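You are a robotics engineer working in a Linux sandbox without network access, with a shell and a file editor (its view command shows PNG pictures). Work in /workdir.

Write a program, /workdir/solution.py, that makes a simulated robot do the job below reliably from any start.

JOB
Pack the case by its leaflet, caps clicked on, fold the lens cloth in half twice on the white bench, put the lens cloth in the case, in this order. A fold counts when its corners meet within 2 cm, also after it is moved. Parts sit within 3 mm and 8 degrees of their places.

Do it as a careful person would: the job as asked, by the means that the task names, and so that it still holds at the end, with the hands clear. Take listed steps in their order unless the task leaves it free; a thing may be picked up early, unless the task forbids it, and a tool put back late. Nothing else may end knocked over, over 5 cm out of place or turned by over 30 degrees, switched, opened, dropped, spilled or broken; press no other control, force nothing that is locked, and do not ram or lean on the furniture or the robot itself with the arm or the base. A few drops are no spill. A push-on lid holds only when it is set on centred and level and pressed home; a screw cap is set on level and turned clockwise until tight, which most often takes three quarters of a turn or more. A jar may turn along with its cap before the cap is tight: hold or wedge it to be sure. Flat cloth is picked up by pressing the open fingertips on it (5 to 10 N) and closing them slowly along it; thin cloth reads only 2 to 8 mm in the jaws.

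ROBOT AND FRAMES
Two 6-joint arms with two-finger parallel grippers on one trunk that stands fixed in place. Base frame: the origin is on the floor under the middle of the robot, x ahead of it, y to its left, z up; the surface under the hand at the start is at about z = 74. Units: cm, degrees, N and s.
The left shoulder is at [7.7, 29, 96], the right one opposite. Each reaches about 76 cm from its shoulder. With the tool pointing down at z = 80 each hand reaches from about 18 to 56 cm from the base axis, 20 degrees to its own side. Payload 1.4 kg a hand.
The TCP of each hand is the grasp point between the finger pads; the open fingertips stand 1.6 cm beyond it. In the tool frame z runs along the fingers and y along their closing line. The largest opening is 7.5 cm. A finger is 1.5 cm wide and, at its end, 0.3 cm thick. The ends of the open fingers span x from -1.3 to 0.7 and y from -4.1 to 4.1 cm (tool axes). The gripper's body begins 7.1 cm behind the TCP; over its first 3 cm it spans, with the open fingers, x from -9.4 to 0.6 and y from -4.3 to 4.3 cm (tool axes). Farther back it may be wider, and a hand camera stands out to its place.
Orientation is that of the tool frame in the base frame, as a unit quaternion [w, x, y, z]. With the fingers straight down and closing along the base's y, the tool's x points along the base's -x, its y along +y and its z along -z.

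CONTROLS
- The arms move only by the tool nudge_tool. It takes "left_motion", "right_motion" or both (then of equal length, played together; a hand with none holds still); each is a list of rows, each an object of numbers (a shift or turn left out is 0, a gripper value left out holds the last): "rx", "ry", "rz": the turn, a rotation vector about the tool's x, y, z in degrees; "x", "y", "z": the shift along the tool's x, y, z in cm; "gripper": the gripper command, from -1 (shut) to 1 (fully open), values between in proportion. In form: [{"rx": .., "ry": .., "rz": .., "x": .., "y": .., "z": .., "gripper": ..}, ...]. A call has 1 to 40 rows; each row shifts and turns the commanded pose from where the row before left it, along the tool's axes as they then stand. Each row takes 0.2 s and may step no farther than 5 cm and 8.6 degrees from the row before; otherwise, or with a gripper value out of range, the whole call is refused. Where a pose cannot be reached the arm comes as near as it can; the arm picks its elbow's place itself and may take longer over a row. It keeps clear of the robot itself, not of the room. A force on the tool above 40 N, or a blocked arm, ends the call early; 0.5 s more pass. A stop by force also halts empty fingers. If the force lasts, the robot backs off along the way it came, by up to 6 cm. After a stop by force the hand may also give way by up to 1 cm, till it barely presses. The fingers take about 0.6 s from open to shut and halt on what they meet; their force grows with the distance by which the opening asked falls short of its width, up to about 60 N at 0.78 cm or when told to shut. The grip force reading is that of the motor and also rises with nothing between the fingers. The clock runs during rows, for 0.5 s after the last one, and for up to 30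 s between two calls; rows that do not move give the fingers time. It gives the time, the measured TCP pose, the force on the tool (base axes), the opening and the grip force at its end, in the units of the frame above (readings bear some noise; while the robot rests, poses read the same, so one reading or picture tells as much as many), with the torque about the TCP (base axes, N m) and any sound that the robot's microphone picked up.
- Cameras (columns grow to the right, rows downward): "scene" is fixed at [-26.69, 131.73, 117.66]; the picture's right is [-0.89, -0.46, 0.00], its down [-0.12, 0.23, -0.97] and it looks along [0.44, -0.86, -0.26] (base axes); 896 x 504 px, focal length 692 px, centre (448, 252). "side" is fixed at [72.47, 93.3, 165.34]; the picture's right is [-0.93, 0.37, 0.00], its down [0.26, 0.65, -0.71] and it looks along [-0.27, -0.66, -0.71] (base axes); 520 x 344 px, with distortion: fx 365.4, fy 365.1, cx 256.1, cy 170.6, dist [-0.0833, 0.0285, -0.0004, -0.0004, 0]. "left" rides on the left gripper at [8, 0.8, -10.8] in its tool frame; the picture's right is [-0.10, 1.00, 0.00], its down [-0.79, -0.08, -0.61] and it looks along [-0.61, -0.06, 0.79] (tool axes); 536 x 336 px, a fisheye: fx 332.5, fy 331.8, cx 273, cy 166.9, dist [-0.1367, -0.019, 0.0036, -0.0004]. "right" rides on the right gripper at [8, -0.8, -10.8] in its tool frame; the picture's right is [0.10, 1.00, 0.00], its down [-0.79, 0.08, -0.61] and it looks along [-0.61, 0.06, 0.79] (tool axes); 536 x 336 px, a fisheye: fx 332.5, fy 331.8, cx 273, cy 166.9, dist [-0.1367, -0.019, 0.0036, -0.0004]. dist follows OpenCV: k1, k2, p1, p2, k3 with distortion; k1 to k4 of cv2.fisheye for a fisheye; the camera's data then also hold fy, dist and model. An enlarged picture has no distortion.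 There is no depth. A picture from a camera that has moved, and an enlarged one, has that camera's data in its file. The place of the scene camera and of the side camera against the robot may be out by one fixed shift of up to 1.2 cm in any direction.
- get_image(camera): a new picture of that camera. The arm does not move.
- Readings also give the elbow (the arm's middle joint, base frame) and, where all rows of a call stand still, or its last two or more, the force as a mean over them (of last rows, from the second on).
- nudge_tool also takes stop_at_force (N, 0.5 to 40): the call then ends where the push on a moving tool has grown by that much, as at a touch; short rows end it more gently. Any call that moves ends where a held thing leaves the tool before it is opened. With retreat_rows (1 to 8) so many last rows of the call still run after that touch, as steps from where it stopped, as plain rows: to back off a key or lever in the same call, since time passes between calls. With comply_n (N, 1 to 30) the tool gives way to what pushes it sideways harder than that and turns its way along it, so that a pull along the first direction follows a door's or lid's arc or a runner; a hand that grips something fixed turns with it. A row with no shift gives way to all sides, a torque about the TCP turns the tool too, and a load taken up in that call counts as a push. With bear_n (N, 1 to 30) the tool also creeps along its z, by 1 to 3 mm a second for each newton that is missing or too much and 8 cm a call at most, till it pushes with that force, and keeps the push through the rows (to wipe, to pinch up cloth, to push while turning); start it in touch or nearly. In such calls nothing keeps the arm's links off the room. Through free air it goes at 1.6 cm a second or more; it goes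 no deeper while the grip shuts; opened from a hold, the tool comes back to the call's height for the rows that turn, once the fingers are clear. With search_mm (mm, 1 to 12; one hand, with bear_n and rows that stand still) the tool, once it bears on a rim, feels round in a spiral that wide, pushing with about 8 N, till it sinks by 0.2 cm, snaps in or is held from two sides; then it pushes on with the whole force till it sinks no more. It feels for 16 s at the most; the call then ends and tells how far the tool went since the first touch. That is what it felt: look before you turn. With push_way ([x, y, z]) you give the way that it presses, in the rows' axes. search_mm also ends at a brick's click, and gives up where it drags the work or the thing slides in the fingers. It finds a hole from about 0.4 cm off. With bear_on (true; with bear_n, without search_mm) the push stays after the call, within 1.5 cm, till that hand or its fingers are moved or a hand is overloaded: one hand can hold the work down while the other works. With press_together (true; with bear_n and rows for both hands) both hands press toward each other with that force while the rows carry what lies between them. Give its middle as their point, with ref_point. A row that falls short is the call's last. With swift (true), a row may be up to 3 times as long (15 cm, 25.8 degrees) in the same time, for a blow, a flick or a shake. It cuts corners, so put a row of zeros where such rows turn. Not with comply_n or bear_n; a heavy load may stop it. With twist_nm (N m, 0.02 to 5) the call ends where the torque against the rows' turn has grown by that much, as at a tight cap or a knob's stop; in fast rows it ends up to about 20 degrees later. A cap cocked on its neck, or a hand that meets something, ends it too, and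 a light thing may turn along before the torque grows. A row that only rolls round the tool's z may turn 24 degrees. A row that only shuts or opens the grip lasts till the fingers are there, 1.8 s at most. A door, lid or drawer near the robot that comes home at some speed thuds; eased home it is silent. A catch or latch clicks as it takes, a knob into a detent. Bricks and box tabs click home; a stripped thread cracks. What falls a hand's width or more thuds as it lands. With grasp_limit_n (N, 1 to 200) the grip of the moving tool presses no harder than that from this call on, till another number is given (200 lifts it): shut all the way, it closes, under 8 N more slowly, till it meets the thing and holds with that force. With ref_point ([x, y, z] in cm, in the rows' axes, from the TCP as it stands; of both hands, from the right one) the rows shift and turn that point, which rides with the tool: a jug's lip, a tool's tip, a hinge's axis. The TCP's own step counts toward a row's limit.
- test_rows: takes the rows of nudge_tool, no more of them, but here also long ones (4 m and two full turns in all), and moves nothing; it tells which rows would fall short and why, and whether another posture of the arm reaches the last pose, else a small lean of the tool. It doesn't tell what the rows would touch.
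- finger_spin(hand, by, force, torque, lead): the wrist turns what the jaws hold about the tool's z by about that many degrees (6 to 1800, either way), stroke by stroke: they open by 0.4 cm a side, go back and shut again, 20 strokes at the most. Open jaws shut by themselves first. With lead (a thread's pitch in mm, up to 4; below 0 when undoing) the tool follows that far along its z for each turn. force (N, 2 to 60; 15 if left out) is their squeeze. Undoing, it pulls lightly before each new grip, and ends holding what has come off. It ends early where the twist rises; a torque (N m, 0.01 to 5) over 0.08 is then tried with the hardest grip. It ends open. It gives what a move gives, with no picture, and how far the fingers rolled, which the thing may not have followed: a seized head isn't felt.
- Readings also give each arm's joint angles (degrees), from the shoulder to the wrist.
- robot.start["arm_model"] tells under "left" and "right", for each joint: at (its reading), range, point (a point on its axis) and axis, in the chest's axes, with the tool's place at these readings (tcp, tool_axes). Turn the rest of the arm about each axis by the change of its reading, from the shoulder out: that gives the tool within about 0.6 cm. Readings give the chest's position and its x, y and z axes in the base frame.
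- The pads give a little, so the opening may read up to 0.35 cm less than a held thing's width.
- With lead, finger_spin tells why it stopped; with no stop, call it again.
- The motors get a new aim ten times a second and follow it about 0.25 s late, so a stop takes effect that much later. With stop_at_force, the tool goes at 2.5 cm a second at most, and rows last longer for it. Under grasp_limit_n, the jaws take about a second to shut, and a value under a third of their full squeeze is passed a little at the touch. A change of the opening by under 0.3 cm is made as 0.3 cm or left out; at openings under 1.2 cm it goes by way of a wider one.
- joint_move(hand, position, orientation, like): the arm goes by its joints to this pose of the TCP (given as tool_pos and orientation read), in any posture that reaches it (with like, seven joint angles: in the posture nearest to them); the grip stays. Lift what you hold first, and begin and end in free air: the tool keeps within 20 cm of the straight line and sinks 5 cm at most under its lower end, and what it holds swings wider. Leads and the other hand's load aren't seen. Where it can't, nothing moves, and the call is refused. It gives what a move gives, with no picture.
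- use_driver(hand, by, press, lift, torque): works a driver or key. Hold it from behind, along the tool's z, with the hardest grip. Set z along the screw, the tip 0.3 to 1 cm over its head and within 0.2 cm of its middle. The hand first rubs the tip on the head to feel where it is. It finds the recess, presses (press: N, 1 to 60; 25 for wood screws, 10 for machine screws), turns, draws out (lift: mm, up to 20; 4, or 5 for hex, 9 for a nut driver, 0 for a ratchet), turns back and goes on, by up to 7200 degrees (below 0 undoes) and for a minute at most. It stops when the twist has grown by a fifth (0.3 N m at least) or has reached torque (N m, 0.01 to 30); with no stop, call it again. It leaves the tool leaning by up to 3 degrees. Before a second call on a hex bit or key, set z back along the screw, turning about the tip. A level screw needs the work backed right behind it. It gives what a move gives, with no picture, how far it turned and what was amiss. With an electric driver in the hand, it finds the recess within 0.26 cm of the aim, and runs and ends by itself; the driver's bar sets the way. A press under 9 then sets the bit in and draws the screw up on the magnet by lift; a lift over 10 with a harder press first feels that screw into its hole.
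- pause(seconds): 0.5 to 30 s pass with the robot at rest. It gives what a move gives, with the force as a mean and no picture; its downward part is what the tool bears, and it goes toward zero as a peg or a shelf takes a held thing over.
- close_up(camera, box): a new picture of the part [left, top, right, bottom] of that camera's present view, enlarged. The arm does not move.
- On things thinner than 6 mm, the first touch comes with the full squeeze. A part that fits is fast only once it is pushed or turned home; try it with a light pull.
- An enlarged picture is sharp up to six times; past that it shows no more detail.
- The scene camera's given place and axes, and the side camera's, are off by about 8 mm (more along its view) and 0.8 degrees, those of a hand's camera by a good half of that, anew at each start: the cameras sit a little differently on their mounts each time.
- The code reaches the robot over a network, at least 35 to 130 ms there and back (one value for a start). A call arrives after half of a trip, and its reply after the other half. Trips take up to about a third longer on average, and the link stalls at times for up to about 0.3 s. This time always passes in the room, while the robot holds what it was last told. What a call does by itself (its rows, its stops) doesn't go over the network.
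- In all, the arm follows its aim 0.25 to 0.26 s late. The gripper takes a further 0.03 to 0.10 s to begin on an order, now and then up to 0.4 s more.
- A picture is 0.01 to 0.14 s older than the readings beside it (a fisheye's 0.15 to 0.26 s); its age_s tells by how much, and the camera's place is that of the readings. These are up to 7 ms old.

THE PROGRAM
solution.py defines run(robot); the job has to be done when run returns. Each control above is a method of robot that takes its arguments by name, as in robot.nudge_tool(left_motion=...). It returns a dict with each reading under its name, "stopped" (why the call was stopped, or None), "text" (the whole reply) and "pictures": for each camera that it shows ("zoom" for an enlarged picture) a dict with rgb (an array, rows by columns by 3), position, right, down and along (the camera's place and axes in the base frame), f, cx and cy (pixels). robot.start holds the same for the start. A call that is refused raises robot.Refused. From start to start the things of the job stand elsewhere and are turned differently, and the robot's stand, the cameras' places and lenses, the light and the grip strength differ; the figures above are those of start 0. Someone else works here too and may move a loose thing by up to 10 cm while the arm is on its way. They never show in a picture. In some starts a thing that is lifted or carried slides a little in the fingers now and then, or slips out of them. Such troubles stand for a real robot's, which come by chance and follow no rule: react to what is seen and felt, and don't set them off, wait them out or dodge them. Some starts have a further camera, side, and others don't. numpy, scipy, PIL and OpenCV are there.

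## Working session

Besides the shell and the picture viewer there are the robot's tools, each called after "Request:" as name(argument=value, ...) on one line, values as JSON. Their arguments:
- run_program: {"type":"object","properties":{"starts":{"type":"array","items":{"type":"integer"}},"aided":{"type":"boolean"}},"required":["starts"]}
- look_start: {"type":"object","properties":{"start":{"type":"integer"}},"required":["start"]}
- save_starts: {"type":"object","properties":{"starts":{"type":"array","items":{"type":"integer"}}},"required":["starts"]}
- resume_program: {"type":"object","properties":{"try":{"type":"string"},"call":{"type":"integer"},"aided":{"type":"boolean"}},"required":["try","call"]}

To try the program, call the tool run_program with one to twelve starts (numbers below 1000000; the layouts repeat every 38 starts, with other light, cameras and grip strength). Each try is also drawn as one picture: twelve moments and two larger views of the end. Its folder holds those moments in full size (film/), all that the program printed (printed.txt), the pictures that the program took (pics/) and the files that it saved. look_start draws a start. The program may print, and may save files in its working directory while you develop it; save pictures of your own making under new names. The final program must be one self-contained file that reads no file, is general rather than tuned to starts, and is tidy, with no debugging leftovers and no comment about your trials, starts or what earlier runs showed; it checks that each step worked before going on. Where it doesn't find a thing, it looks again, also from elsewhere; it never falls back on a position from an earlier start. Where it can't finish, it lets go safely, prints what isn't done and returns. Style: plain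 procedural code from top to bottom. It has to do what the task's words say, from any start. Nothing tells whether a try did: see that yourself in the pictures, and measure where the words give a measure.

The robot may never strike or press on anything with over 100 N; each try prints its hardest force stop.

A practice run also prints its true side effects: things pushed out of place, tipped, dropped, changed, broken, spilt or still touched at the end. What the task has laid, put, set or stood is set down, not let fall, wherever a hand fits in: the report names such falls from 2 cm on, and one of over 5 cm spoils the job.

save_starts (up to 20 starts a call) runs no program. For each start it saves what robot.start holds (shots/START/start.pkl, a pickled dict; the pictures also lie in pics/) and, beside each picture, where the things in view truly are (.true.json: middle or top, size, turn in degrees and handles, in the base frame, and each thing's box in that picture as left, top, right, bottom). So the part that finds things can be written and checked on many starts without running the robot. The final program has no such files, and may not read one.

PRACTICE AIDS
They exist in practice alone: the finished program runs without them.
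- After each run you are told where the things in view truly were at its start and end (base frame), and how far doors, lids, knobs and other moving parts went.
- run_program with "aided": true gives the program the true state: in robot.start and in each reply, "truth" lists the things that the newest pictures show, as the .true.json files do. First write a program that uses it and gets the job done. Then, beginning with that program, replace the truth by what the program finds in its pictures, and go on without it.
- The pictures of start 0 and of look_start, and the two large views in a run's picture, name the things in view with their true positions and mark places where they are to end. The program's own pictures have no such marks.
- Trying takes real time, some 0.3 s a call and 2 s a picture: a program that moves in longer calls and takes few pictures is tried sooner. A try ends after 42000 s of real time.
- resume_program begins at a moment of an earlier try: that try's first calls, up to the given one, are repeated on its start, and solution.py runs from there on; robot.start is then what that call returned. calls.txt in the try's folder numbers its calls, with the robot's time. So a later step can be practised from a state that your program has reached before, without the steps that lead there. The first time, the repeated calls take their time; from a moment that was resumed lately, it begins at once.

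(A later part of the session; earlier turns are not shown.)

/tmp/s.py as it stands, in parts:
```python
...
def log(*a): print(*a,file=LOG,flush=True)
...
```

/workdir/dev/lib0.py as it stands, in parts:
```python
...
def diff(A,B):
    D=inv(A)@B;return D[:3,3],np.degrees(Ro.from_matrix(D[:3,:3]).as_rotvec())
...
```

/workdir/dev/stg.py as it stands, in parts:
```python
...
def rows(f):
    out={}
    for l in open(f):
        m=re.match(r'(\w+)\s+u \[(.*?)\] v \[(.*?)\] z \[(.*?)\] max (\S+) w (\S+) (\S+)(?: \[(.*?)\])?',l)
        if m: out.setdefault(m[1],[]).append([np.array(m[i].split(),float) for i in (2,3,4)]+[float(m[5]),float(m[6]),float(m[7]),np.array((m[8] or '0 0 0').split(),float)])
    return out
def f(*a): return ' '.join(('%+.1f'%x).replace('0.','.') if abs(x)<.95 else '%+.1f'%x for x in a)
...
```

Request:
run_program(starts=[3507,3500,3526,3545,3538,3564,3583,3576,3602,3621,3614,3640], aided=true)

```text
start 3507: the program ran to its end; ended at 402 s after 193 calls; force stops 0; side effects: none; picture: runs/112_start3507/film.png
truly, at the start (base frame, cm): polish tin middle [38.0, -22.0, 75.6], turned -149.0 degrees; eye loupe middle [39.4, -46.9, 75.8], turned -65.0 degrees; lens brush middle [28.4, -19.5, 77.8], turned 173.0 degrees; dust blower middle [30.0, -39.6, 78.6], turned -156.0 degrees; swab tube middle [38.0, -32.6, 77.5], turned -173.0 degrees; lens cleaner middle [34.2, -14.1, 78.1], turned 105.0 degrees; cleaner cap middle [33.0, -5.1, 75.3], turned 153.0 degrees; swab cap middle [38.8, -6.2, 74.7], turned -56.0 degrees; polish cap middle [29.2, -28.3, 74.6], turned 79.0 degrees; lens cloth middle [51.2, 20.3, 74.0], its own corners [[39.4, 37.3, 74.1], [34.4, 9.7, 74.1], [62.2, 4.1, 74.1], [67.3, 31.7, 74.1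]], 100% lying open; white bench top [59.0, -6.5, 74.0], turned -90.0 degrees; case top [53.0, -30.9, 74.5], turned -90.0 degrees; blue case middle [53.0, -24.5, 75.2], turned -90.0 degrees
truly, at the end (base frame, cm): polish tin middle [38.0, -22.0, 75.6], turned -149.0 degrees; eye loupe middle [39.4, -46.9, 75.8], turned -65.0 degrees; lens brush middle [28.4, -19.5, 77.8], turned 173.0 degrees; dust blower middle [30.0, -39.6, 78.6], turned -156.0 degrees; swab tube middle [38.0, -32.6, 77.5], turned -173.0 degrees; lens cleaner middle [34.2, -14.1, 78.1], turned 105.0 degrees; cleaner cap middle [33.0, -5.1, 75.3], turned 153.0 degrees; swab cap middle [38.8, -6.2, 74.7], turned -56.0 degrees; polish cap middle [29.2, -28.3, 74.6], turned 79.0 degrees; lens cloth middle [52.8, -57.7, 74.4], its own corners [[45.9, -50.1, 74.2], [46.6, -50.6, 75.3], [45.8, -53.5, 75.5], [46.7, -50.6, 74.1]], 26% lying open; white bench top [59.0, -6.5, 74.0], turned -90.0 degrees; case top [53.0, -30.9, 74.5], turned -90.0 degrees; lamp hood middle [47.5, 73.0, 76.8], turned -90.0 degrees; spot lens middle [37.5, 76.5, 74.5], turned -90.0 degrees
{'GRIP': 'loop', 'RUN': 2.5}
fold 1 gap 0.8 -0.1 shear -0.2 -0.3 rel2 1.7/1.3

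start 3500: the program ran to its end; ended at 397 s after 187 calls; force stops 0; side effects: none; picture: runs/112_start3500/film.png
truly, at the start (base frame, cm): polish tin middle [31.2, -34.3, 75.6], turned -82.0 degrees; eye loupe middle [37.9, -22.4, 75.8], turned -93.0 degrees; lens brush middle [37.7, -28.2, 77.8], turned 51.0 degrees; dust blower middle [34.0, -43.2, 78.6], turned 106.0 degrees; swab tube middle [38.0, -8.8, 77.5], turned -84.0 degrees; lens cleaner middle [29.7, -26.4, 78.1], turned -116.0 degrees; cleaner cap middle [36.3, -3.0, 75.3], turned 171.0 degrees; swab cap middle [28.4, -4.0, 74.7], turned -64.0 degrees; polish cap middle [29.4, -19.3, 74.6], turned -78.0 degrees; lens cloth middle [47.6, 25.7, 74.0], its own corners [[33.2, 40.5, 74.1], [32.8, 12.4, 74.1], [61.1, 11.4, 74.1], [61.6, 39.5, 74.1]], 100% lying open; white bench top [59.0, -1.5, 74.0], turned -90.0 degrees; case top [53.0, -25.9, 74.5], turned -90.0 degrees; blue case middle [53.0, -19.5, 75.2], turned -90.0 degrees
truly, at the end (base frame, cm): polish tin middle [31.2, -34.3, 75.6], turned -82.0 degrees; eye loupe middle [37.9, -22.4, 75.8], turned -93.0 degrees; lens brush middle [37.7, -28.2, 77.8], turned 51.0 degrees; dust blower middle [34.0, -43.2, 78.6], turned 106.0 degrees; swab tube middle [38.0, -8.8, 77.5], turned -84.0 degrees; lens cleaner middle [29.7, -26.4, 78.1], turned -116.0 degrees; cleaner cap middle [36.3, -3.0, 75.3], turned 171.0 degrees; swab cap middle [28.4, -4.0, 74.7], turned -64.0 degrees; polish cap middle [29.4, -19.3, 74.6], turned -78.0 degrees; lens cloth middle [54.1, -53.4, 74.4], its own corners [[48.6, -45.8, 74.1], [49.5, -45.0, 74.4], [48.3, -46.7, 75.5], [49.1, -45.9, 74.1]], 27% lying open; white bench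 top [59.0, -1.5, 74.0], turned -90.0 degrees; case top [53.0, -25.9, 74.5], turned -90.0 degrees
{'GRIP': 'loop', 'RUN': 4.5}
fold 1 gap 0.3 0.1 shear -0.6 -0.7 rel2 2.3/2.2

start 3526: the program ran to its end; ended at 411 s after 192 calls; force stops 0; side effects: none; picture: runs/112_start3526/film.png
truly, at the start (base frame, cm): polish tin middle [40.2, -47.1, 75.6], turned -83.0 degrees; eye loupe middle [38.0, -30.1, 75.8], turned 155.0 degrees; lens brush middle [36.6, -22.4, 77.8], turned -58.0 degrees; dust blower middle [31.2, -43.0, 78.6], turned -77.0 degrees; swab tube middle [24.5, -21.0, 77.5], turned 141.0 degrees; lens cleaner middle [35.9, -13.5, 78.1], turned 143.0 degrees; cleaner cap middle [41.7, -3.4, 75.3], turned -29.0 degrees; swab cap middle [30.8, -3.3, 74.7], turned 1.0 degrees; polish cap middle [30.8, -22.9, 74.6], turned -96.0 degrees; lens cloth middle [46.5, 15.8, 74.0], its own corners [[27.8, 24.5, 74.1], [37.6, -1.7, 74.1], [64.3, 7.4, 74.1], [54.6, 33.8, 74.1]], 100% lying open; white bench top [59.0, -6.5, 74.0], turned -90.0 degrees; case top [53.0, -30.9, 74.5], turned -90.0 degrees; blue case middle [53.0, -24.5, 75.2], turned -90.0 degrees
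truly, at the end (base frame, cm): polish tin middle [40.2, -47.1, 75.6], turned -83.0 degrees; eye loupe middle [38.0, -30.1, 75.8], turned 155.0 degrees; lens brush middle [36.6, -22.4, 77.8], turned -58.0 degrees; dust blower middle [31.2, -43.0, 78.6], turned -77.0 degrees; swab tube middle [24.5, -21.0, 77.5], turned 141.0 degrees; lens cleaner middle [35.9, -13.5, 78.1], turned 143.0 degrees; cleaner cap middle [41.7, -3.4, 75.3], turned -29.0 degrees; swab cap middle [30.8, -3.3, 74.7], turned 1.0 degrees; polish cap middle [30.8, -22.9, 74.6], turned -96.0 degrees; lens cloth middle [52.6, -57.2, 74.5], its own corners [[58.3, -49.4, 74.2], [59.3, -50.0, 75.0], [58.4, -50.1, 75.3], [57.4, -49.7, 74.1]], 26% lying open; white bench top [59.0, -6.5, 74.0], turned -90.0 degrees; case top [53.0, -30.9, 74.5], turned -90.0 degrees; lamp hood middle [47.5, 73.0, 76.8], turned -90.0 degrees; spot lens middle [37.5, 76.5, 74.5], turned -90.0 degrees
{'GRIP': 'crease', 'RUN': 2.5}
fold 1 gap 0.4 -0.3 shear -0.0 -0.3 rel2 1.8/1.6

start 3545: the program ran to its end; ended at 402 s after 183 calls; force stops 0; side effects: none; picture: runs/112_start3545/film.png
truly, at the start (base frame, cm): polish tin middle [38.0, -22.0, 75.6], turned -149.0 degrees; eye loupe middle [39.4, -46.9, 75.8], turned -65.0 degrees; lens brush middle [28.4, -19.5, 77.8], turned 173.0 degrees; dust blower middle [30.0, -39.6, 78.6], turned -156.0 degrees; swab tube middle [38.0, -32.6, 77.5], turned -173.0 degrees; lens cleaner middle [34.2, -14.1, 78.1], turned 105.0 degrees; cleaner cap middle [33.0, -5.1, 75.3], turned 153.0 degrees; swab cap middle [38.8, -6.2, 74.7], turned -56.0 degrees; polish cap middle [29.2, -28.3, 74.6], turned 79.0 degrees; lens cloth middle [51.2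, 20.3, 74.0], its own corners [[39.4, 37.3, 74.1], [34.4, 9.7, 74.1], [62.2, 4.1, 74.1], [67.3, 31.7, 74.1]], 100% lying open; white bench top [59.0, -6.5, 74.0], turned -90.0 degrees; case top [53.0, -30.9, 74.5], turned -90.0 degrees; blue case middle [53.0, -24.5, 75.2], turned -90.0 degrees
truly, at the end (base frame, cm): polish tin middle [38.0, -22.0, 75.6], turned -149.0 degrees; eye loupe middle [39.4, -46.9, 75.8], turned -65.0 degrees; lens brush middle [28.4, -19.5, 77.8], turned 173.0 degrees; dust blower middle [30.0, -39.6, 78.6], turned -156.0 degrees; swab tube middle [38.0, -32.6, 77.5], turned -173.0 degrees; lens cleaner middle [34.2, -14.1, 78.1], turned 105.0 degrees; cleaner cap middle [33.0, -5.1, 75.3], turned 153.0 degrees; swab cap middle [38.8, -6.2, 74.7], turned -56.0 degrees; polish cap middle [29.2, -28.3, 74.6], turned 79.0 degrees; lens cloth middle [52.7, -57.0, 74.4], its own corners [[58.7, -48.9, 74.1], [59.6, -50.8, 74.3], [59.4, -51.1, 75.0], [57.6, -49.4, 74.1]], 27% lying open; white bench top [59.0, -6.5, 74.0], turned -90.0 degrees; case top [53.0, -30.9, 74.5], turned -90.0 degrees; spot lens middle [37.5, 76.5, 74.5], turned -90.0 degrees
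{'GRIP': 'crease', 'RUN': 4.5}
fold 1 gap 0.1 0.2 shear -0.7 -0.6 rel2 1.7/1.7

start 3538: the program ran to its end; ended at 395 s after 190 calls; force stops 0; side effects: none; picture: runs/112_start3538/film.png
truly, at the start (base frame, cm): polish tin middle [31.2, -34.3, 75.6], turned -82.0 degrees; eye loupe middle [37.9, -22.4, 75.8], turned -93.0 degrees; lens brush middle [37.7, -28.2, 77.8], turned 51.0 degrees; dust blower middle [34.0, -43.2, 78.6], turned 106.0 degrees; swab tube middle [38.0, -8.8, 77.5], turned -84.0 degrees; lens cleaner middle [29.7, -26.4, 78.1], turned -116.0 degrees; cleaner cap middle [36.3, -3.0, 75.3], turned 171.0 degrees; swab cap middle [28.4, -4.0, 74.7], turned -64.0 degrees; polish cap middle [29.4, -19.3, 74.6], turned -78.0 degrees; lens cloth middle [47.6, 25.7, 74.0], its own corners [[33.2, 40.5, 74.1], [32.8, 12.4, 74.1], [61.1, 11.4, 74.1], [61.6, 39.5, 74.1]], 100% lying open; white bench top [59.0, -1.5, 74.0], turned -90.0 degrees; case top [53.0, -25.9, 74.5], turned -90.0 degrees; blue case middle [53.0, -19.5, 75.2], turned -90.0 degrees
truly, at the end (base frame, cm): polish tin middle [31.2, -34.3, 75.6], turned -82.0 degrees; eye loupe middle [37.9, -22.4, 75.8], turned -93.0 degrees; lens brush middle [37.7, -28.2, 77.8], turned 51.0 degrees; dust blower middle [34.0, -43.2, 78.6], turned 106.0 degrees; swab tube middle [38.0, -8.8, 77.5], turned -84.0 degrees; lens cleaner middle [29.7, -26.4, 78.1], turned -116.0 degrees; cleaner cap middle [36.3, -3.0, 75.3], turned 171.0 degrees; swab cap middle [28.4, -4.0, 74.7], turned -64.0 degrees; polish cap middle [29.4, -19.3, 74.6], turned -78.0 degrees; lens cloth middle [52.9, -52.7, 74.4], its own corners [[45.6, -46.3, 74.2], [44.9, -47.2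, 75.0], [44.7, -49.5, 75.3], [46.3, -46.2, 74.1]], 27% lying open; white bench top [59.0, -1.5, 74.0], turned -90.0 degrees; case top [53.0, -25.9, 74.5], turned -90.0 degrees; lamp hood middle [47.5, 78.0, 76.8], turned -90.0 degrees
{'GRIP': 'loop', 'RUN': 2.5}
fold 1 gap 0.6 0.0 shear -0.5 -0.5 rel2 1.7/1.2

start 3564: the program ran to its end; ended at 405 s after 192 calls; force stops 0; side effects: none; picture: runs/112_start3564/film.png
truly, at the start (base frame, cm): polish tin middle [40.2, -47.1, 75.6], turned -83.0 degrees; eye loupe middle [38.0, -30.1, 75.8], turned 155.0 degrees; lens brush middle [36.6, -22.4, 77.8], turned -58.0 degrees; dust blower middle [31.2, -43.0, 78.6], turned -77.0 degrees; swab tube middle [24.5, -21.0, 77.5], turned 141.0 degrees; lens cleaner middle [35.8, -13.5, 78.1], turned 143.0 degrees; cleaner cap middle [41.7, -3.5, 75.3], turned -29.0 degrees; swab cap middle [30.8, -3.3, 74.7], turned 1.0 degrees; polish cap middle [30.8, -22.9, 74.6], turned -96.0 degrees; lens cloth middle [46.5, 15.8, 74.0], its own corners [[27.8, 24.5, 74.1], [37.6, -1.7, 74.1], [64.3, 7.4, 74.1], [54.6, 33.8, 74.1]], 100% lying open; white bench top [59.0, -6.5, 74.0], turned -90.0 degrees; case top [53.0, -30.9, 74.5], turned -90.0 degrees; blue case middle [53.0, -24.5, 75.2], turned -90.0 degrees
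truly, at the end (base frame, cm): polish tin middle [40.2, -47.1, 75.6], turned -83.0 degrees; eye loupe middle [38.0, -30.1, 75.8], turned 155.0 degrees; lens brush middle [36.6, -22.4, 77.8], turned -58.0 degrees; dust blower middle [31.2, -43.0, 78.6], turned -77.0 degrees; swab tube middle [24.5, -21.0, 77.5], turned 141.0 degrees; lens cleaner middle [35.8, -13.5, 78.1], turned 143.0 degrees; cleaner cap middle [41.7, -3.5, 75.3], turned -29.0 degrees; swab cap middle [30.8, -3.3, 74.7], turned 1.0 degrees; polish cap middle [30.8, -22.9, 74.6], turned -96.0 degrees; lens cloth middle [53.3, -56.1, 74.4], its own corners [[46.4, -48.9, 74.2], [46.8, -49.6, 75.2], [46.0, -51.6, 75.1], [47.1, -48.8, 74.1]], 27% lying open; white bench top [59.0, -6.5, 74.0], turned -90.0 degrees; case top [53.0, -30.9, 74.5], turned -90.0 degrees; lamp hood middle [47.5, 73.0, 76.8], turned -90.0 degrees; spot lens middle [37.5, 76.5, 74.5], turned -90.0 degrees
{'GRIP': 'loop', 'RUN': 4.5}
fold 1 gap 0.4 -0.2 shear -0.1 -0.3 rel2 1.6/1.0

start 3583: the program ran to its end; ended at 377 s after 183 calls; force stops 0; side effects: none; picture: runs/112_start3583/film.png
truly, at the start (base frame, cm): polish tin middle [38.0, -22.0, 75.6], turned -149.0 degrees; eye loupe middle [39.4, -46.9, 75.8], turned -65.0 degrees; lens brush middle [28.4, -19.5, 77.8], turned 173.0 degrees; dust blower middle [30.0, -39.6, 78.6], turned -156.0 degrees; swab tube middle [38.0, -32.6, 77.5], turned -173.0 degrees; lens cleaner middle [34.2, -14.1, 78.1], turned 105.0 degrees; cleaner cap middle [33.0, -5.1, 75.3], turned 153.0 degrees; swab cap middle [38.8, -6.2, 74.7], turned -56.0 degrees; polish cap middle [29.2, -28.3, 74.6], turned 79.0 degrees; lens cloth middle [51.2, 20.3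, 74.0], its own corners [[39.4, 37.3, 74.1], [34.4, 9.7, 74.1], [62.2, 4.1, 74.1], [67.3, 31.7, 74.1]], 100% lying open; white bench top [59.0, -6.5, 74.0], turned -90.0 degrees; case top [53.0, -30.9, 74.5], turned -90.0 degrees; blue case middle [53.0, -24.5, 75.2], turned -90.0 degrees
truly, at the end (base frame, cm): polish tin middle [38.0, -22.0, 75.6], turned -149.0 degrees; eye loupe middle [39.4, -46.9, 75.8], turned -65.0 degrees; lens brush middle [28.4, -19.5, 77.8], turned 173.0 degrees; dust blower middle [30.0, -39.6, 78.6], turned -156.0 degrees; swab tube middle [38.0, -32.6, 77.5], turned -173.0 degrees; lens cleaner middle [34.2, -14.1, 78.1], turned 105.0 degrees; cleaner cap middle [33.0, -5.1, 75.3], turned 153.0 degrees; swab cap middle [38.8, -6.2, 74.7], turned -56.0 degrees; polish cap middle [29.2, -28.3, 74.6], turned 79.0 degrees; lens cloth middle [52.0, -57.3, 74.5], its own corners [[57.7, -49.1, 74.1], [58.0, -49.8, 74.3], [57.5, -50.6, 75.2], [56.4, -49.5, 74.1]], 26% lying open; white bench top [59.0, -6.5, 74.0], turned -90.0 degrees; case top [53.0, -30.9, 74.5], turned -90.0 degrees; lamp hood middle [47.5, 73.0, 76.8], turned -90.0 degrees; spot lens middle [37.5, 76.5, 74.5], turned -90.0 degrees
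{'GRIP': 'crease', 'RUN': 2.5}
fold 1 gap 0.3 0.1 shear -0.6 -0.6 rel2 1.7/1.5

start 3576: the program ran to its end; ended at 385 s after 175 calls; force stops 0; side effects: none; picture: runs/112_start3576/film.png
truly, at the start (base frame, cm): polish tin middle [31.2, -34.3, 75.6], turned -82.0 degrees; eye loupe middle [37.9, -22.4, 75.8], turned -93.0 degrees; lens brush middle [37.7, -28.2, 77.8], turned 51.0 degrees; dust blower middle [34.0, -43.2, 78.6], turned 106.0 degrees; swab tube middle [38.0, -8.8, 77.5], turned -84.0 degrees; lens cleaner middle [29.7, -26.4, 78.1], turned -116.0 degrees; cleaner cap middle [36.3, -3.0, 75.3], turned 171.0 degrees; swab cap middle [28.4, -4.0, 74.7], turned -64.0 degrees; polish cap middle [29.4, -19.3, 74.6], turned -78.0 degrees; lens cloth middle [47.6, 25.7, 74.0], its own corners [[33.2, 40.5, 74.1], [32.8, 12.4, 74.1], [61.1, 11.4, 74.1], [61.6, 39.5, 74.1]], 100% lying open; white bench top [59.0, -1.5, 74.0], turned -90.0 degrees; case top [53.0, -25.9, 74.5], turned -90.0 degrees; blue case middle [53.0, -19.5, 75.2], turned -90.0 degrees
truly, at the end (base frame, cm): polish tin middle [31.2, -34.3, 75.6], turned -82.0 degrees; eye loupe middle [37.9, -22.4, 75.8], turned -93.0 degrees; lens brush middle [37.7, -28.2, 77.8], turned 51.0 degrees; dust blower middle [34.0, -43.2, 78.6], turned 106.0 degrees; swab tube middle [38.0, -8.8, 77.5], turned -84.0 degrees; lens cleaner middle [29.7, -26.4, 78.1], turned -116.0 degrees; cleaner cap middle [36.3, -3.0, 75.3], turned 171.0 degrees; swab cap middle [28.4, -4.0, 74.7], turned -64.0 degrees; polish cap middle [29.4, -19.3, 74.6], turned -78.0 degrees; lens cloth middle [52.9, -52.0, 74.5], its own corners [[59.2, -44.9, 74.1], [59.9, -45.4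, 74.2], [59.3, -45.4, 75.1], [58.3, -45.2, 74.1]], 26% lying open; white bench top [59.0, -1.5, 74.0], turned -90.0 degrees; case top [53.0, -26.6, 74.5], turned -90.0 degrees
{'GRIP': 'crease', 'RUN': 4.5}
fold 1 gap 0.0 -0.1 shear -0.7 -0.7 rel2 1.4/1.4

start 3602: the program ran to its end; ended at 399 s after 192 calls; force stops 0; side effects: none; picture: runs/112_start3602/film.png
truly, at the start (base frame, cm): polish tin middle [40.2, -47.1, 75.6], turned -83.0 degrees; eye loupe middle [38.0, -30.1, 75.8], turned 155.0 degrees; lens brush middle [36.6, -22.4, 77.8], turned -58.0 degrees; dust blower middle [31.2, -43.0, 78.6], turned -77.0 degrees; swab tube middle [24.5, -21.0, 77.5], turned 141.0 degrees; lens cleaner middle [35.8, -13.5, 78.1], turned 143.0 degrees; cleaner cap middle [41.7, -3.5, 75.3], turned -29.0 degrees; swab cap middle [30.8, -3.3, 74.7], turned 1.0 degrees; polish cap middle [30.8, -22.9, 74.6], turned -96.0 degrees; lens cloth middle [46.5, 15.8, 74.0], its own corners [[27.8, 24.5, 74.1], [37.6, -1.7, 74.1], [64.3, 7.4, 74.1], [54.6, 33.8, 74.1]], 100% lying open; white bench top [59.0, -6.5, 74.0], turned -90.0 degrees; case top [53.0, -30.9, 74.5], turned -90.0 degrees; blue case middle [53.0, -24.5, 75.2], turned -90.0 degrees
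truly, at the end (base frame, cm): polish tin middle [40.2, -47.1, 75.6], turned -83.0 degrees; eye loupe middle [38.0, -30.1, 75.8], turned 155.0 degrees; lens brush middle [36.6, -22.4, 77.8], turned -58.0 degrees; dust blower middle [31.2, -43.0, 78.6], turned -77.0 degrees; swab tube middle [24.5, -21.0, 77.5], turned 141.0 degrees; lens cleaner middle [35.8, -13.5, 78.1], turned 143.0 degrees; cleaner cap middle [41.7, -3.5, 75.3], turned -29.0 degrees; swab cap middle [30.8, -3.3, 74.7], turned 1.0 degrees; polish cap middle [30.8, -22.9, 74.6], turned -96.0 degrees; lens cloth middle [52.7, -56.6, 74.3], its own corners [[45.2, -51.4, 74.1], [44.8, -49.9, 75.2], [44.7, -52.6, 75.3], [47.5, -50.8, 74.0]], 29% lying open; white bench top [59.0, -6.5, 74.0], turned -90.0 degrees; case top [53.0, -30.9, 74.5], turned -90.0 degrees; lamp hood middle [47.5, 73.0, 76.8], turned -90.0 degrees; spot lens middle [37.5, 76.5, 74.5], turned -90.0 degrees
{'GRIP': 'loop', 'RUN': 2.5}
fold 1 gap 0.9 -0.3 shear 0.0 -0.0 rel2 3.8/3.5

start 3621: the program ran to its end; ended at 388 s after 180 calls; force stops 0; side effects: none; picture: runs/112_start3621/film.png
truly, at the start (base frame, cm): polish tin middle [38.0, -22.0, 75.6], turned -149.0 degrees; eye loupe middle [39.4, -46.9, 75.8], turned -65.0 degrees; lens brush middle [28.4, -19.5, 77.8], turned 173.0 degrees; dust blower middle [30.0, -39.6, 78.6], turned -156.0 degrees; swab tube middle [38.0, -32.6, 77.5], turned -173.0 degrees; lens cleaner middle [34.2, -14.1, 78.1], turned 105.0 degrees; cleaner cap middle [33.0, -5.1, 75.3], turned 153.0 degrees; swab cap middle [38.8, -6.2, 74.7], turned -56.0 degrees; polish cap middle [29.2, -28.3, 74.6], turned 79.0 degrees; lens cloth middle [51.2, 20.3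, 74.0], its own corners [[39.4, 37.3, 74.1], [34.4, 9.7, 74.1], [62.2, 4.1, 74.1], [67.3, 31.7, 74.1]], 100% lying open; white bench top [59.0, -6.5, 74.0], turned -90.0 degrees; case top [53.0, -30.9, 74.5], turned -90.0 degrees; blue case middle [53.0, -24.5, 75.2], turned -90.0 degrees; leaflet middle [78.4, -24.5, 87.3], turned -92.0 degrees
truly, at the end (base frame, cm): polish tin middle [39.2, -27.0, 75.6], turned -145.0 degrees; eye loupe middle [39.4, -46.9, 75.8], turned -65.0 degrees; lens brush middle [28.4, -19.5, 77.8], turned 173.0 degrees; dust blower middle [30.0, -39.6, 78.6], turned -156.0 degrees; swab tube middle [38.0, -32.6, 77.5], turned -173.0 degrees; lens cleaner middle [34.2, -14.1, 78.1], turned 105.0 degrees; cleaner cap middle [33.0, -5.1, 75.3], turned 153.0 degrees; swab cap middle [38.8, -6.2, 74.7], turned -56.0 degrees; polish cap middle [29.2, -28.3, 74.6], turned 79.0 degrees; lens cloth middle [53.0, -57.7, 74.4], its own corners [[46.2, -50.4, 74.2], [47.7, -50.3, 75.2], [47.3, -51.2, 75.5], [46.5, -50.9, 74.1]], 26% lying open; white bench top [59.0, -6.5, 74.0], turned -90.0 degrees; case top [53.0, -30.9, 74.5], turned -90.0 degrees; lamp hood middle [47.5, 73.0, 76.8], turned -90.0 degrees; spot lens middle [37.5, 76.5, 74.5], turned -90.0 degrees
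{'GRIP': 'loop', 'RUN': 4.5}
fold 1 gap 0.2 0.1 shear -0.5 -0.5 rel2 1.7/1.4

start 3614: the program ran to its end; ended at 383 s after 187 calls; force stops 0; side effects: none; picture: runs/112_start3614/film.png
truly, at the start (base frame, cm): polish tin middle [31.2, -34.3, 75.6], turned -82.0 degrees; eye loupe middle [37.9, -22.4, 75.8], turned -93.0 degrees; lens brush middle [37.7, -28.2, 77.8], turned 51.0 degrees; dust blower middle [34.0, -43.2, 78.6], turned 106.0 degrees; swab tube middle [38.0, -8.8, 77.5], turned -84.0 degrees; lens cleaner middle [29.7, -26.4, 78.1], turned -116.0 degrees; cleaner cap middle [36.3, -3.0, 75.3], turned 171.0 degrees; swab cap middle [28.4, -4.0, 74.7], turned -64.0 degrees; polish cap middle [29.4, -19.3, 74.6], turned -78.0 degrees; lens cloth middle [47.6, 25.7, 74.0], its own corners [[33.2, 40.5, 74.1], [32.8, 12.4, 74.1], [61.1, 11.4, 74.1], [61.6, 39.5, 74.1]], 100% lying open; white bench top [59.0, -1.5, 74.0], turned -90.0 degrees; case top [53.0, -25.9, 74.5], turned -90.0 degrees; blue case middle [53.0, -19.5, 75.2], turned -90.0 degrees
truly, at the end (base frame, cm): polish tin middle [31.2, -34.3, 75.6], turned -82.0 degrees; eye loupe middle [34.4, -14.5, 75.8], turned -88.0 degrees; lens brush middle [37.7, -28.2, 77.8], turned 51.0 degrees; dust blower middle [34.0, -43.2, 78.6], turned 106.0 degrees; swab tube middle [38.0, -8.8, 77.5], turned -84.0 degrees; lens cleaner middle [29.7, -26.4, 78.1], turned -116.0 degrees; cleaner cap middle [36.3, -3.0, 75.3], turned 171.0 degrees; swab cap middle [28.4, -4.0, 74.7], turned -64.0 degrees; polish cap middle [29.4, -19.3, 74.6], turned -78.0 degrees; lens cloth middle [53.0, -51.4, 74.4], its own corners [[58.8, -44.4, 74.1], [60.2, -43.7,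 74.1], [59.5, -44.1, 75.3], [58.0, -45.4, 74.1]], 28% lying open; white bench top [59.0, -1.5, 74.0], turned -90.0 degrees; case top [53.0, -25.9, 74.5], turned -90.0 degrees; lamp hood middle [47.5, 78.0, 76.8], turned -90.0 degrees
{'GRIP': 'crease', 'RUN': 2.5}
fold 1 gap 1.4 0.0 shear -0.6 -0.5 rel2 3.2/3.1

start 3640: the program ran to its end; ended at 398 s after 188 calls; force stops 0; side effects: none; picture: runs/112_start3640/film.png
truly, at the start (base frame, cm): polish tin middle [40.2, -47.1, 75.6], turned -83.0 degrees; eye loupe middle [38.0, -30.1, 75.8], turned 155.0 degrees; lens brush middle [36.6, -22.4, 77.8], turned -58.0 degrees; dust blower middle [31.2, -43.0, 78.6], turned -77.0 degrees; swab tube middle [24.5, -21.0, 77.5], turned 141.0 degrees; lens cleaner middle [35.8, -13.5, 78.1], turned 143.0 degrees; cleaner cap middle [41.7, -3.5, 75.3], turned -29.0 degrees; swab cap middle [30.8, -3.3, 74.7], turned 1.0 degrees; polish cap middle [30.8, -22.9, 74.6], turned -96.0 degrees; lens cloth middle [46.5, 15.8, 74.0], its own corners [[27.8, 24.5, 74.1], [37.6, -1.7, 74.1], [64.3, 7.4, 74.1], [54.6, 33.8, 74.1]], 100% lying open; white bench top [59.0, -6.5, 74.0], turned -90.0 degrees; case top [53.0, -30.9, 74.5], turned -90.0 degrees; blue case middle [53.0, -24.5, 75.2], turned -90.0 degrees
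truly, at the end (base frame, cm): polish tin middle [40.2, -47.1, 75.6], turned -83.0 degrees; eye loupe middle [38.0, -30.1, 75.8], turned 155.0 degrees; lens brush middle [36.6, -22.4, 77.8], turned -58.0 degrees; dust blower middle [31.2, -43.0, 78.6], turned -77.0 degrees; swab tube middle [24.5, -21.0, 77.5], turned 141.0 degrees; lens cleaner middle [35.8, -13.5, 78.1], turned 143.0 degrees; cleaner cap middle [41.7, -3.5, 75.3], turned -29.0 degrees; swab cap middle [30.8, -3.3, 74.7], turned 1.0 degrees; polish cap middle [30.8, -22.9, 74.6], turned -96.0 degrees; lens cloth middle [52.9, -56.3, 74.4], its own corners [[59.0, -50.0, 74.1], [59.5, -48.8, 74.8], [59.1, -48.7, 75.3], [58.6, -49.9, 74.1]], 27% lying open; white bench top [59.0, -6.5, 74.0], turned -90.0 degrees; case top [53.0, -30.9, 74.5], turned -90.0 degrees; lamp hood middle [47.5, 73.0, 76.8], turned -90.0 degrees; spot lens middle [37.5, 76.5, 74.5], turned -90.0 degrees
{'GRIP': 'crease', 'RUN': 4.5}
fold 1 gap -0.0 -0.4 shear -0.4 -0.5 rel2 1.7/1.4
```

```bash
cd /workdir/dev; cat > lg.py <<'E'
from stg import *
np.set_printoptions(precision=2,suppress=True,linewidth=170,floatmode='fixed',sign=' ')
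def load(*runs):
    out={}
    for r in runs:
        for d in sorted(glob.glob('/workdir/runs/%s_*'%r)):
            L={l.split()[1]:np.array(l.split()[2:],float) for l in open(d+'/log.txt') if l.startswith('LG')}
            L['var']=open(d+'/printed.txt').readline();R=rows(d+'/log.txt');L['w']=R['way2'][0][4] if 'way2' in R else 0;out[d[-4:]]=L
    return out
def steps(D,key,tags):
    A=np.array([[L[t] for t in tags] for L in D.values() if key in L['var'] and all(t in L for t in tags)]);print(key,len(A),'   Pu Pv d dv e ev z1 z2 max')
    for t,x in zip(tags[1:],np.diff(A,axis=1).transpose(1,0,2)): print('%8s'%t,x.mean(0),x.std(0)[:6])
if __name__=='__main__':
    D=load('112')
    for s,L in D.items(): print(s,L['w'],L['var'][-5:-2],f(*L['first']),'| comb',f(*(L['borne']-L['first'])[[0,2,4]]),'|',f(*L['free']))
    for k in('2.5','4.5'): steps(D,k,['first','combed','borne','second','free'])
    for k in('loop','crease'): steps(D,k,['free','slid','gripped','up','on','bay','out','down','end'])
E
python3 lg.py
```

```text
3500 0.22 4.5 +.7 +.4 +1.7 -1.1 +1.2 +.4 +.1 +1.4 +2.4 | comb +.1 -.1 +.1 | +.8 +.3 +1.6 -1.0 +1.3 +.4 +.1 +1.4 +2.3
3507 0.45 2.5 +.1 +.1 +1.2 -.2 +.7 +.9 +1.2 +1.5 +1.7 | comb +.2 -.2 -.1 | +.5 +.0 +0.9 -.1 +.7 +.9 +1.0 +1.3 +1.7
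3526 0.47 2.5 +.5 +.3 +1.0 -.4 +.7 +.6 +1.0 +1.2 +1.8 | comb +.1 -.1 +.0 | +.7 +.3 +.9 -.3 +.8 +.5 +.9 +1.1 +1.8
3538 0.49 2.5 -.1 +.8 +.4 +.0 +.7 +.6 +1.1 +1.3 +1.7 | comb +.1 +.0 +.0 | -.1 +.8 +.2 +.1 +.7 +.6 +1.1 +1.3 +1.6
3545 0.22 4.5 +.4 -.5 +1.2 -1.0 +1.2 +.3 +.4 +1.1 +1.9 | comb +.4 -.7 -.1 | +.8 -.5 +.5 -.6 +1.1 +.3 +.3 +1.0 +1.7
3564 0.25 4.5 -.1 +.4 +1.1 -.4 +.2 +.6 +.9 +1.2 +1.6 | comb +.1 -.1 +.1 | +.1 +.5 +.9 -.5 +.2 +.6 +.9 +1.2 +1.6
3576 0.26 4.5 +.7 -.0 +.7 -.6 +.7 +.5 +.2 +.9 +1.4 | comb +.1 -.3 +.1 | +.8 +.0 +.5 -.6 +.7 +.6 +.2 +.9 +1.4
3583 0.22 2.5 +.0 +.5 +1.4 -.3 +1.3 +.3 +.2 +1.1 +1.7 | comb +.1 -.2 +.0 | -.0 +.4 +1.5 -.0 +1.3 +.3 +.2 +1.1 +1.7
3602 0.29 2.5 -.1 +2.2 +1.8 +.0 -1.1 +2.6 +1.2 +1.3 +4.0 | comb +.1 -.2 +.2 | +.6 +2.0 +1.5 -.3 -.4 +2.7 +1.2 +1.3 +3.8
3614 0.22 2.5 +.1 +1.6 +2.0 -.7 +.2 +1.8 +.1 +1.4 +3.3 | comb +.1 -.1 +.1 | +.7 +1.7 +1.1 -1.0 +.5 +1.7 +.1 +.8 +3.2
3621 0.43 4.5 +.4 -.1 +.8 -.3 +.8 +.5 +1.2 +1.4 +1.7 | comb +.3 -.4 -.0 | +.7 -.2 +.5 -.1 +.8 +.4 +1.1 +1.5 +1.8
3640 0.27 4.5 -.3 +1.3 +0.9 -.6 +.2 +.2 +.9 +1.1 +2.1 | comb +.4 -.5 +.0 | +.2 +1.1 +.3 -.3 +.2 +.2 +.7 +1.1 +1.8
2.5 6    Pu Pv d dv e ev z1 z2 max
  combed [ 0.12 -0.02 -0.14 -0.01  0.02 -0.04 -0.03 -0.02 -0.04] [ 0.05  0.04  0.06  0.09  0.08  0.08]
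   borne [-0.01 -0.00  0.02 -0.00  0.00  0.00  0.00  0.00 -0.01] [ 0.03  0.01  0.06  0.02  0.00  0.00]
  second [ 0.15  0.04 -0.25  0.09 -0.05  0.02 -0.05 -0.35 -0.08] [ 0.17  0.05  0.44  0.12  0.08  0.08]
    free [ 0.05 -0.08  0.08 -0.09  0.20  0.03  0.03  0.22  0.06] [ 0.13  0.07  0.12  0.14  0.29  0.14]
4.5 6    Pu Pv d dv e ev z1 z2 max
  combed [ 0.25 -0.10 -0.38  0.18  0.05 -0.02 -0.07 -0.05 -0.05] [ 0.12  0.06  0.22  0.18  0.06  0.06]
   borne [-0.02 -0.01  0.01 -0.01 -0.01  0.02  0.00  0.00 -0.02] [ 0.04  0.02  0.03  0.01  0.03  0.04]
  second [ 0.07 -0.01 -0.15  0.07 -0.02 -0.02 -0.03 -0.05 -0.08] [ 0.04  0.05  0.08  0.06  0.07  0.06]
    free [-0.05  0.06  0.14 -0.07 -0.01  0.02  0.03  0.10  0.03] [ 0.09  0.04  0.11  0.08  0.04  0.03]
loop 6    Pu Pv d dv e ev z1 z2 max
    slid [-0.18 -0.06  0.16  0.09  0.02 -0.04 -0.03 -0.05 -0.06] [ 0.07  0.03  0.13  0.10  0.03  0.07]
 gripped [-0.73  0.05  0.97 -0.13 -0.02  0.02  0.00  0.03  0.69] [ 0.44  0.19  0.80  0.25  0.04  0.04]
      up [-0.31 -0.07  0.07 -0.22 -0.21 -0.03 -0.02 -0.00  0.27] [ 0.23  0.12  0.30  0.10  0.26  0.08]
      on [-0.22 -0.02  0.12 -0.05 -0.25 -0.06  0.03  0.13  0.23] [ 0.20  0.18  0.20  0.14  0.16  0.11]
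     bay [-0.03 -0.07 -0.08  0.02 -0.05  0.05 -0.00 -0.18 -0.12] [ 0.10  0.08  0.11  0.07  0.05  0.11]
     out [ 0.01 -0.07  0.03  0.01  0.02  0.03  0.07  0.05  0.05] [ 0.05  0.08  0.15  0.06  0.09  0.05]
    down [-0.03  0.01  0.00  0.07 -0.03 -0.02  0.03  0.02 -0.01] [ 0.04  0.03  0.06  0.05  0.05  0.09]
     end [ 0.08  0.00 -0.10 -0.03  0.03  0.00 -0.02 -0.05 -0.09] [ 0.04  0.04  0.13  0.07  0.05  0.00]
crease 6    Pu Pv d dv e ev z1 z2 max
    slid [ 0.07 -0.08 -0.09  0.18  0.01 -0.02 -0.00  0.07 -0.05] [ 0.12  0.08  0.22  0.17  0.05  0.03]
 gripped [-0.02 -0.11  0.03  0.22  0.05  0.00  0.02  0.03 -0.01] [ 0.04  0.13  0.08  0.23  0.07  0.12]
      up [ 0.06 -0.14 -0.07  0.13 -0.00 -0.02 -0.02 -0.00  0.01] [ 0.08  0.19  0.11  0.07  0.06  0.07]
      on [ 0.24 -0.26 -0.22  0.21  0.05 -0.12  0.00  0.03  0.17] [ 0.17  0.16  0.16  0.17  0.10  0.16]
     bay [ 0.05 -0.10  0.03 -0.02  0.02 -0.05  0.02  0.02  0.10] [ 0.09  0.13  0.08  0.12  0.04  0.05]
     out [ 0.11 -0.10  0.02 -0.00  0.04 -0.07 -0.05 -0.05  0.09] [ 0.04  0.06  0.09  0.08  0.07  0.09]
    down [-0.02  0.03 -0.00  0.10 -0.00  0.03 -0.02  0.02 -0.03] [ 0.08  0.06  0.06  0.12  0.05  0.05]
     end [-0.01  0.07  0.06 -0.10 -0.03  0.03  0.00 -0.02 -0.08] [ 0.04  0.04  0.10  0.13  0.05  0.05]
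```

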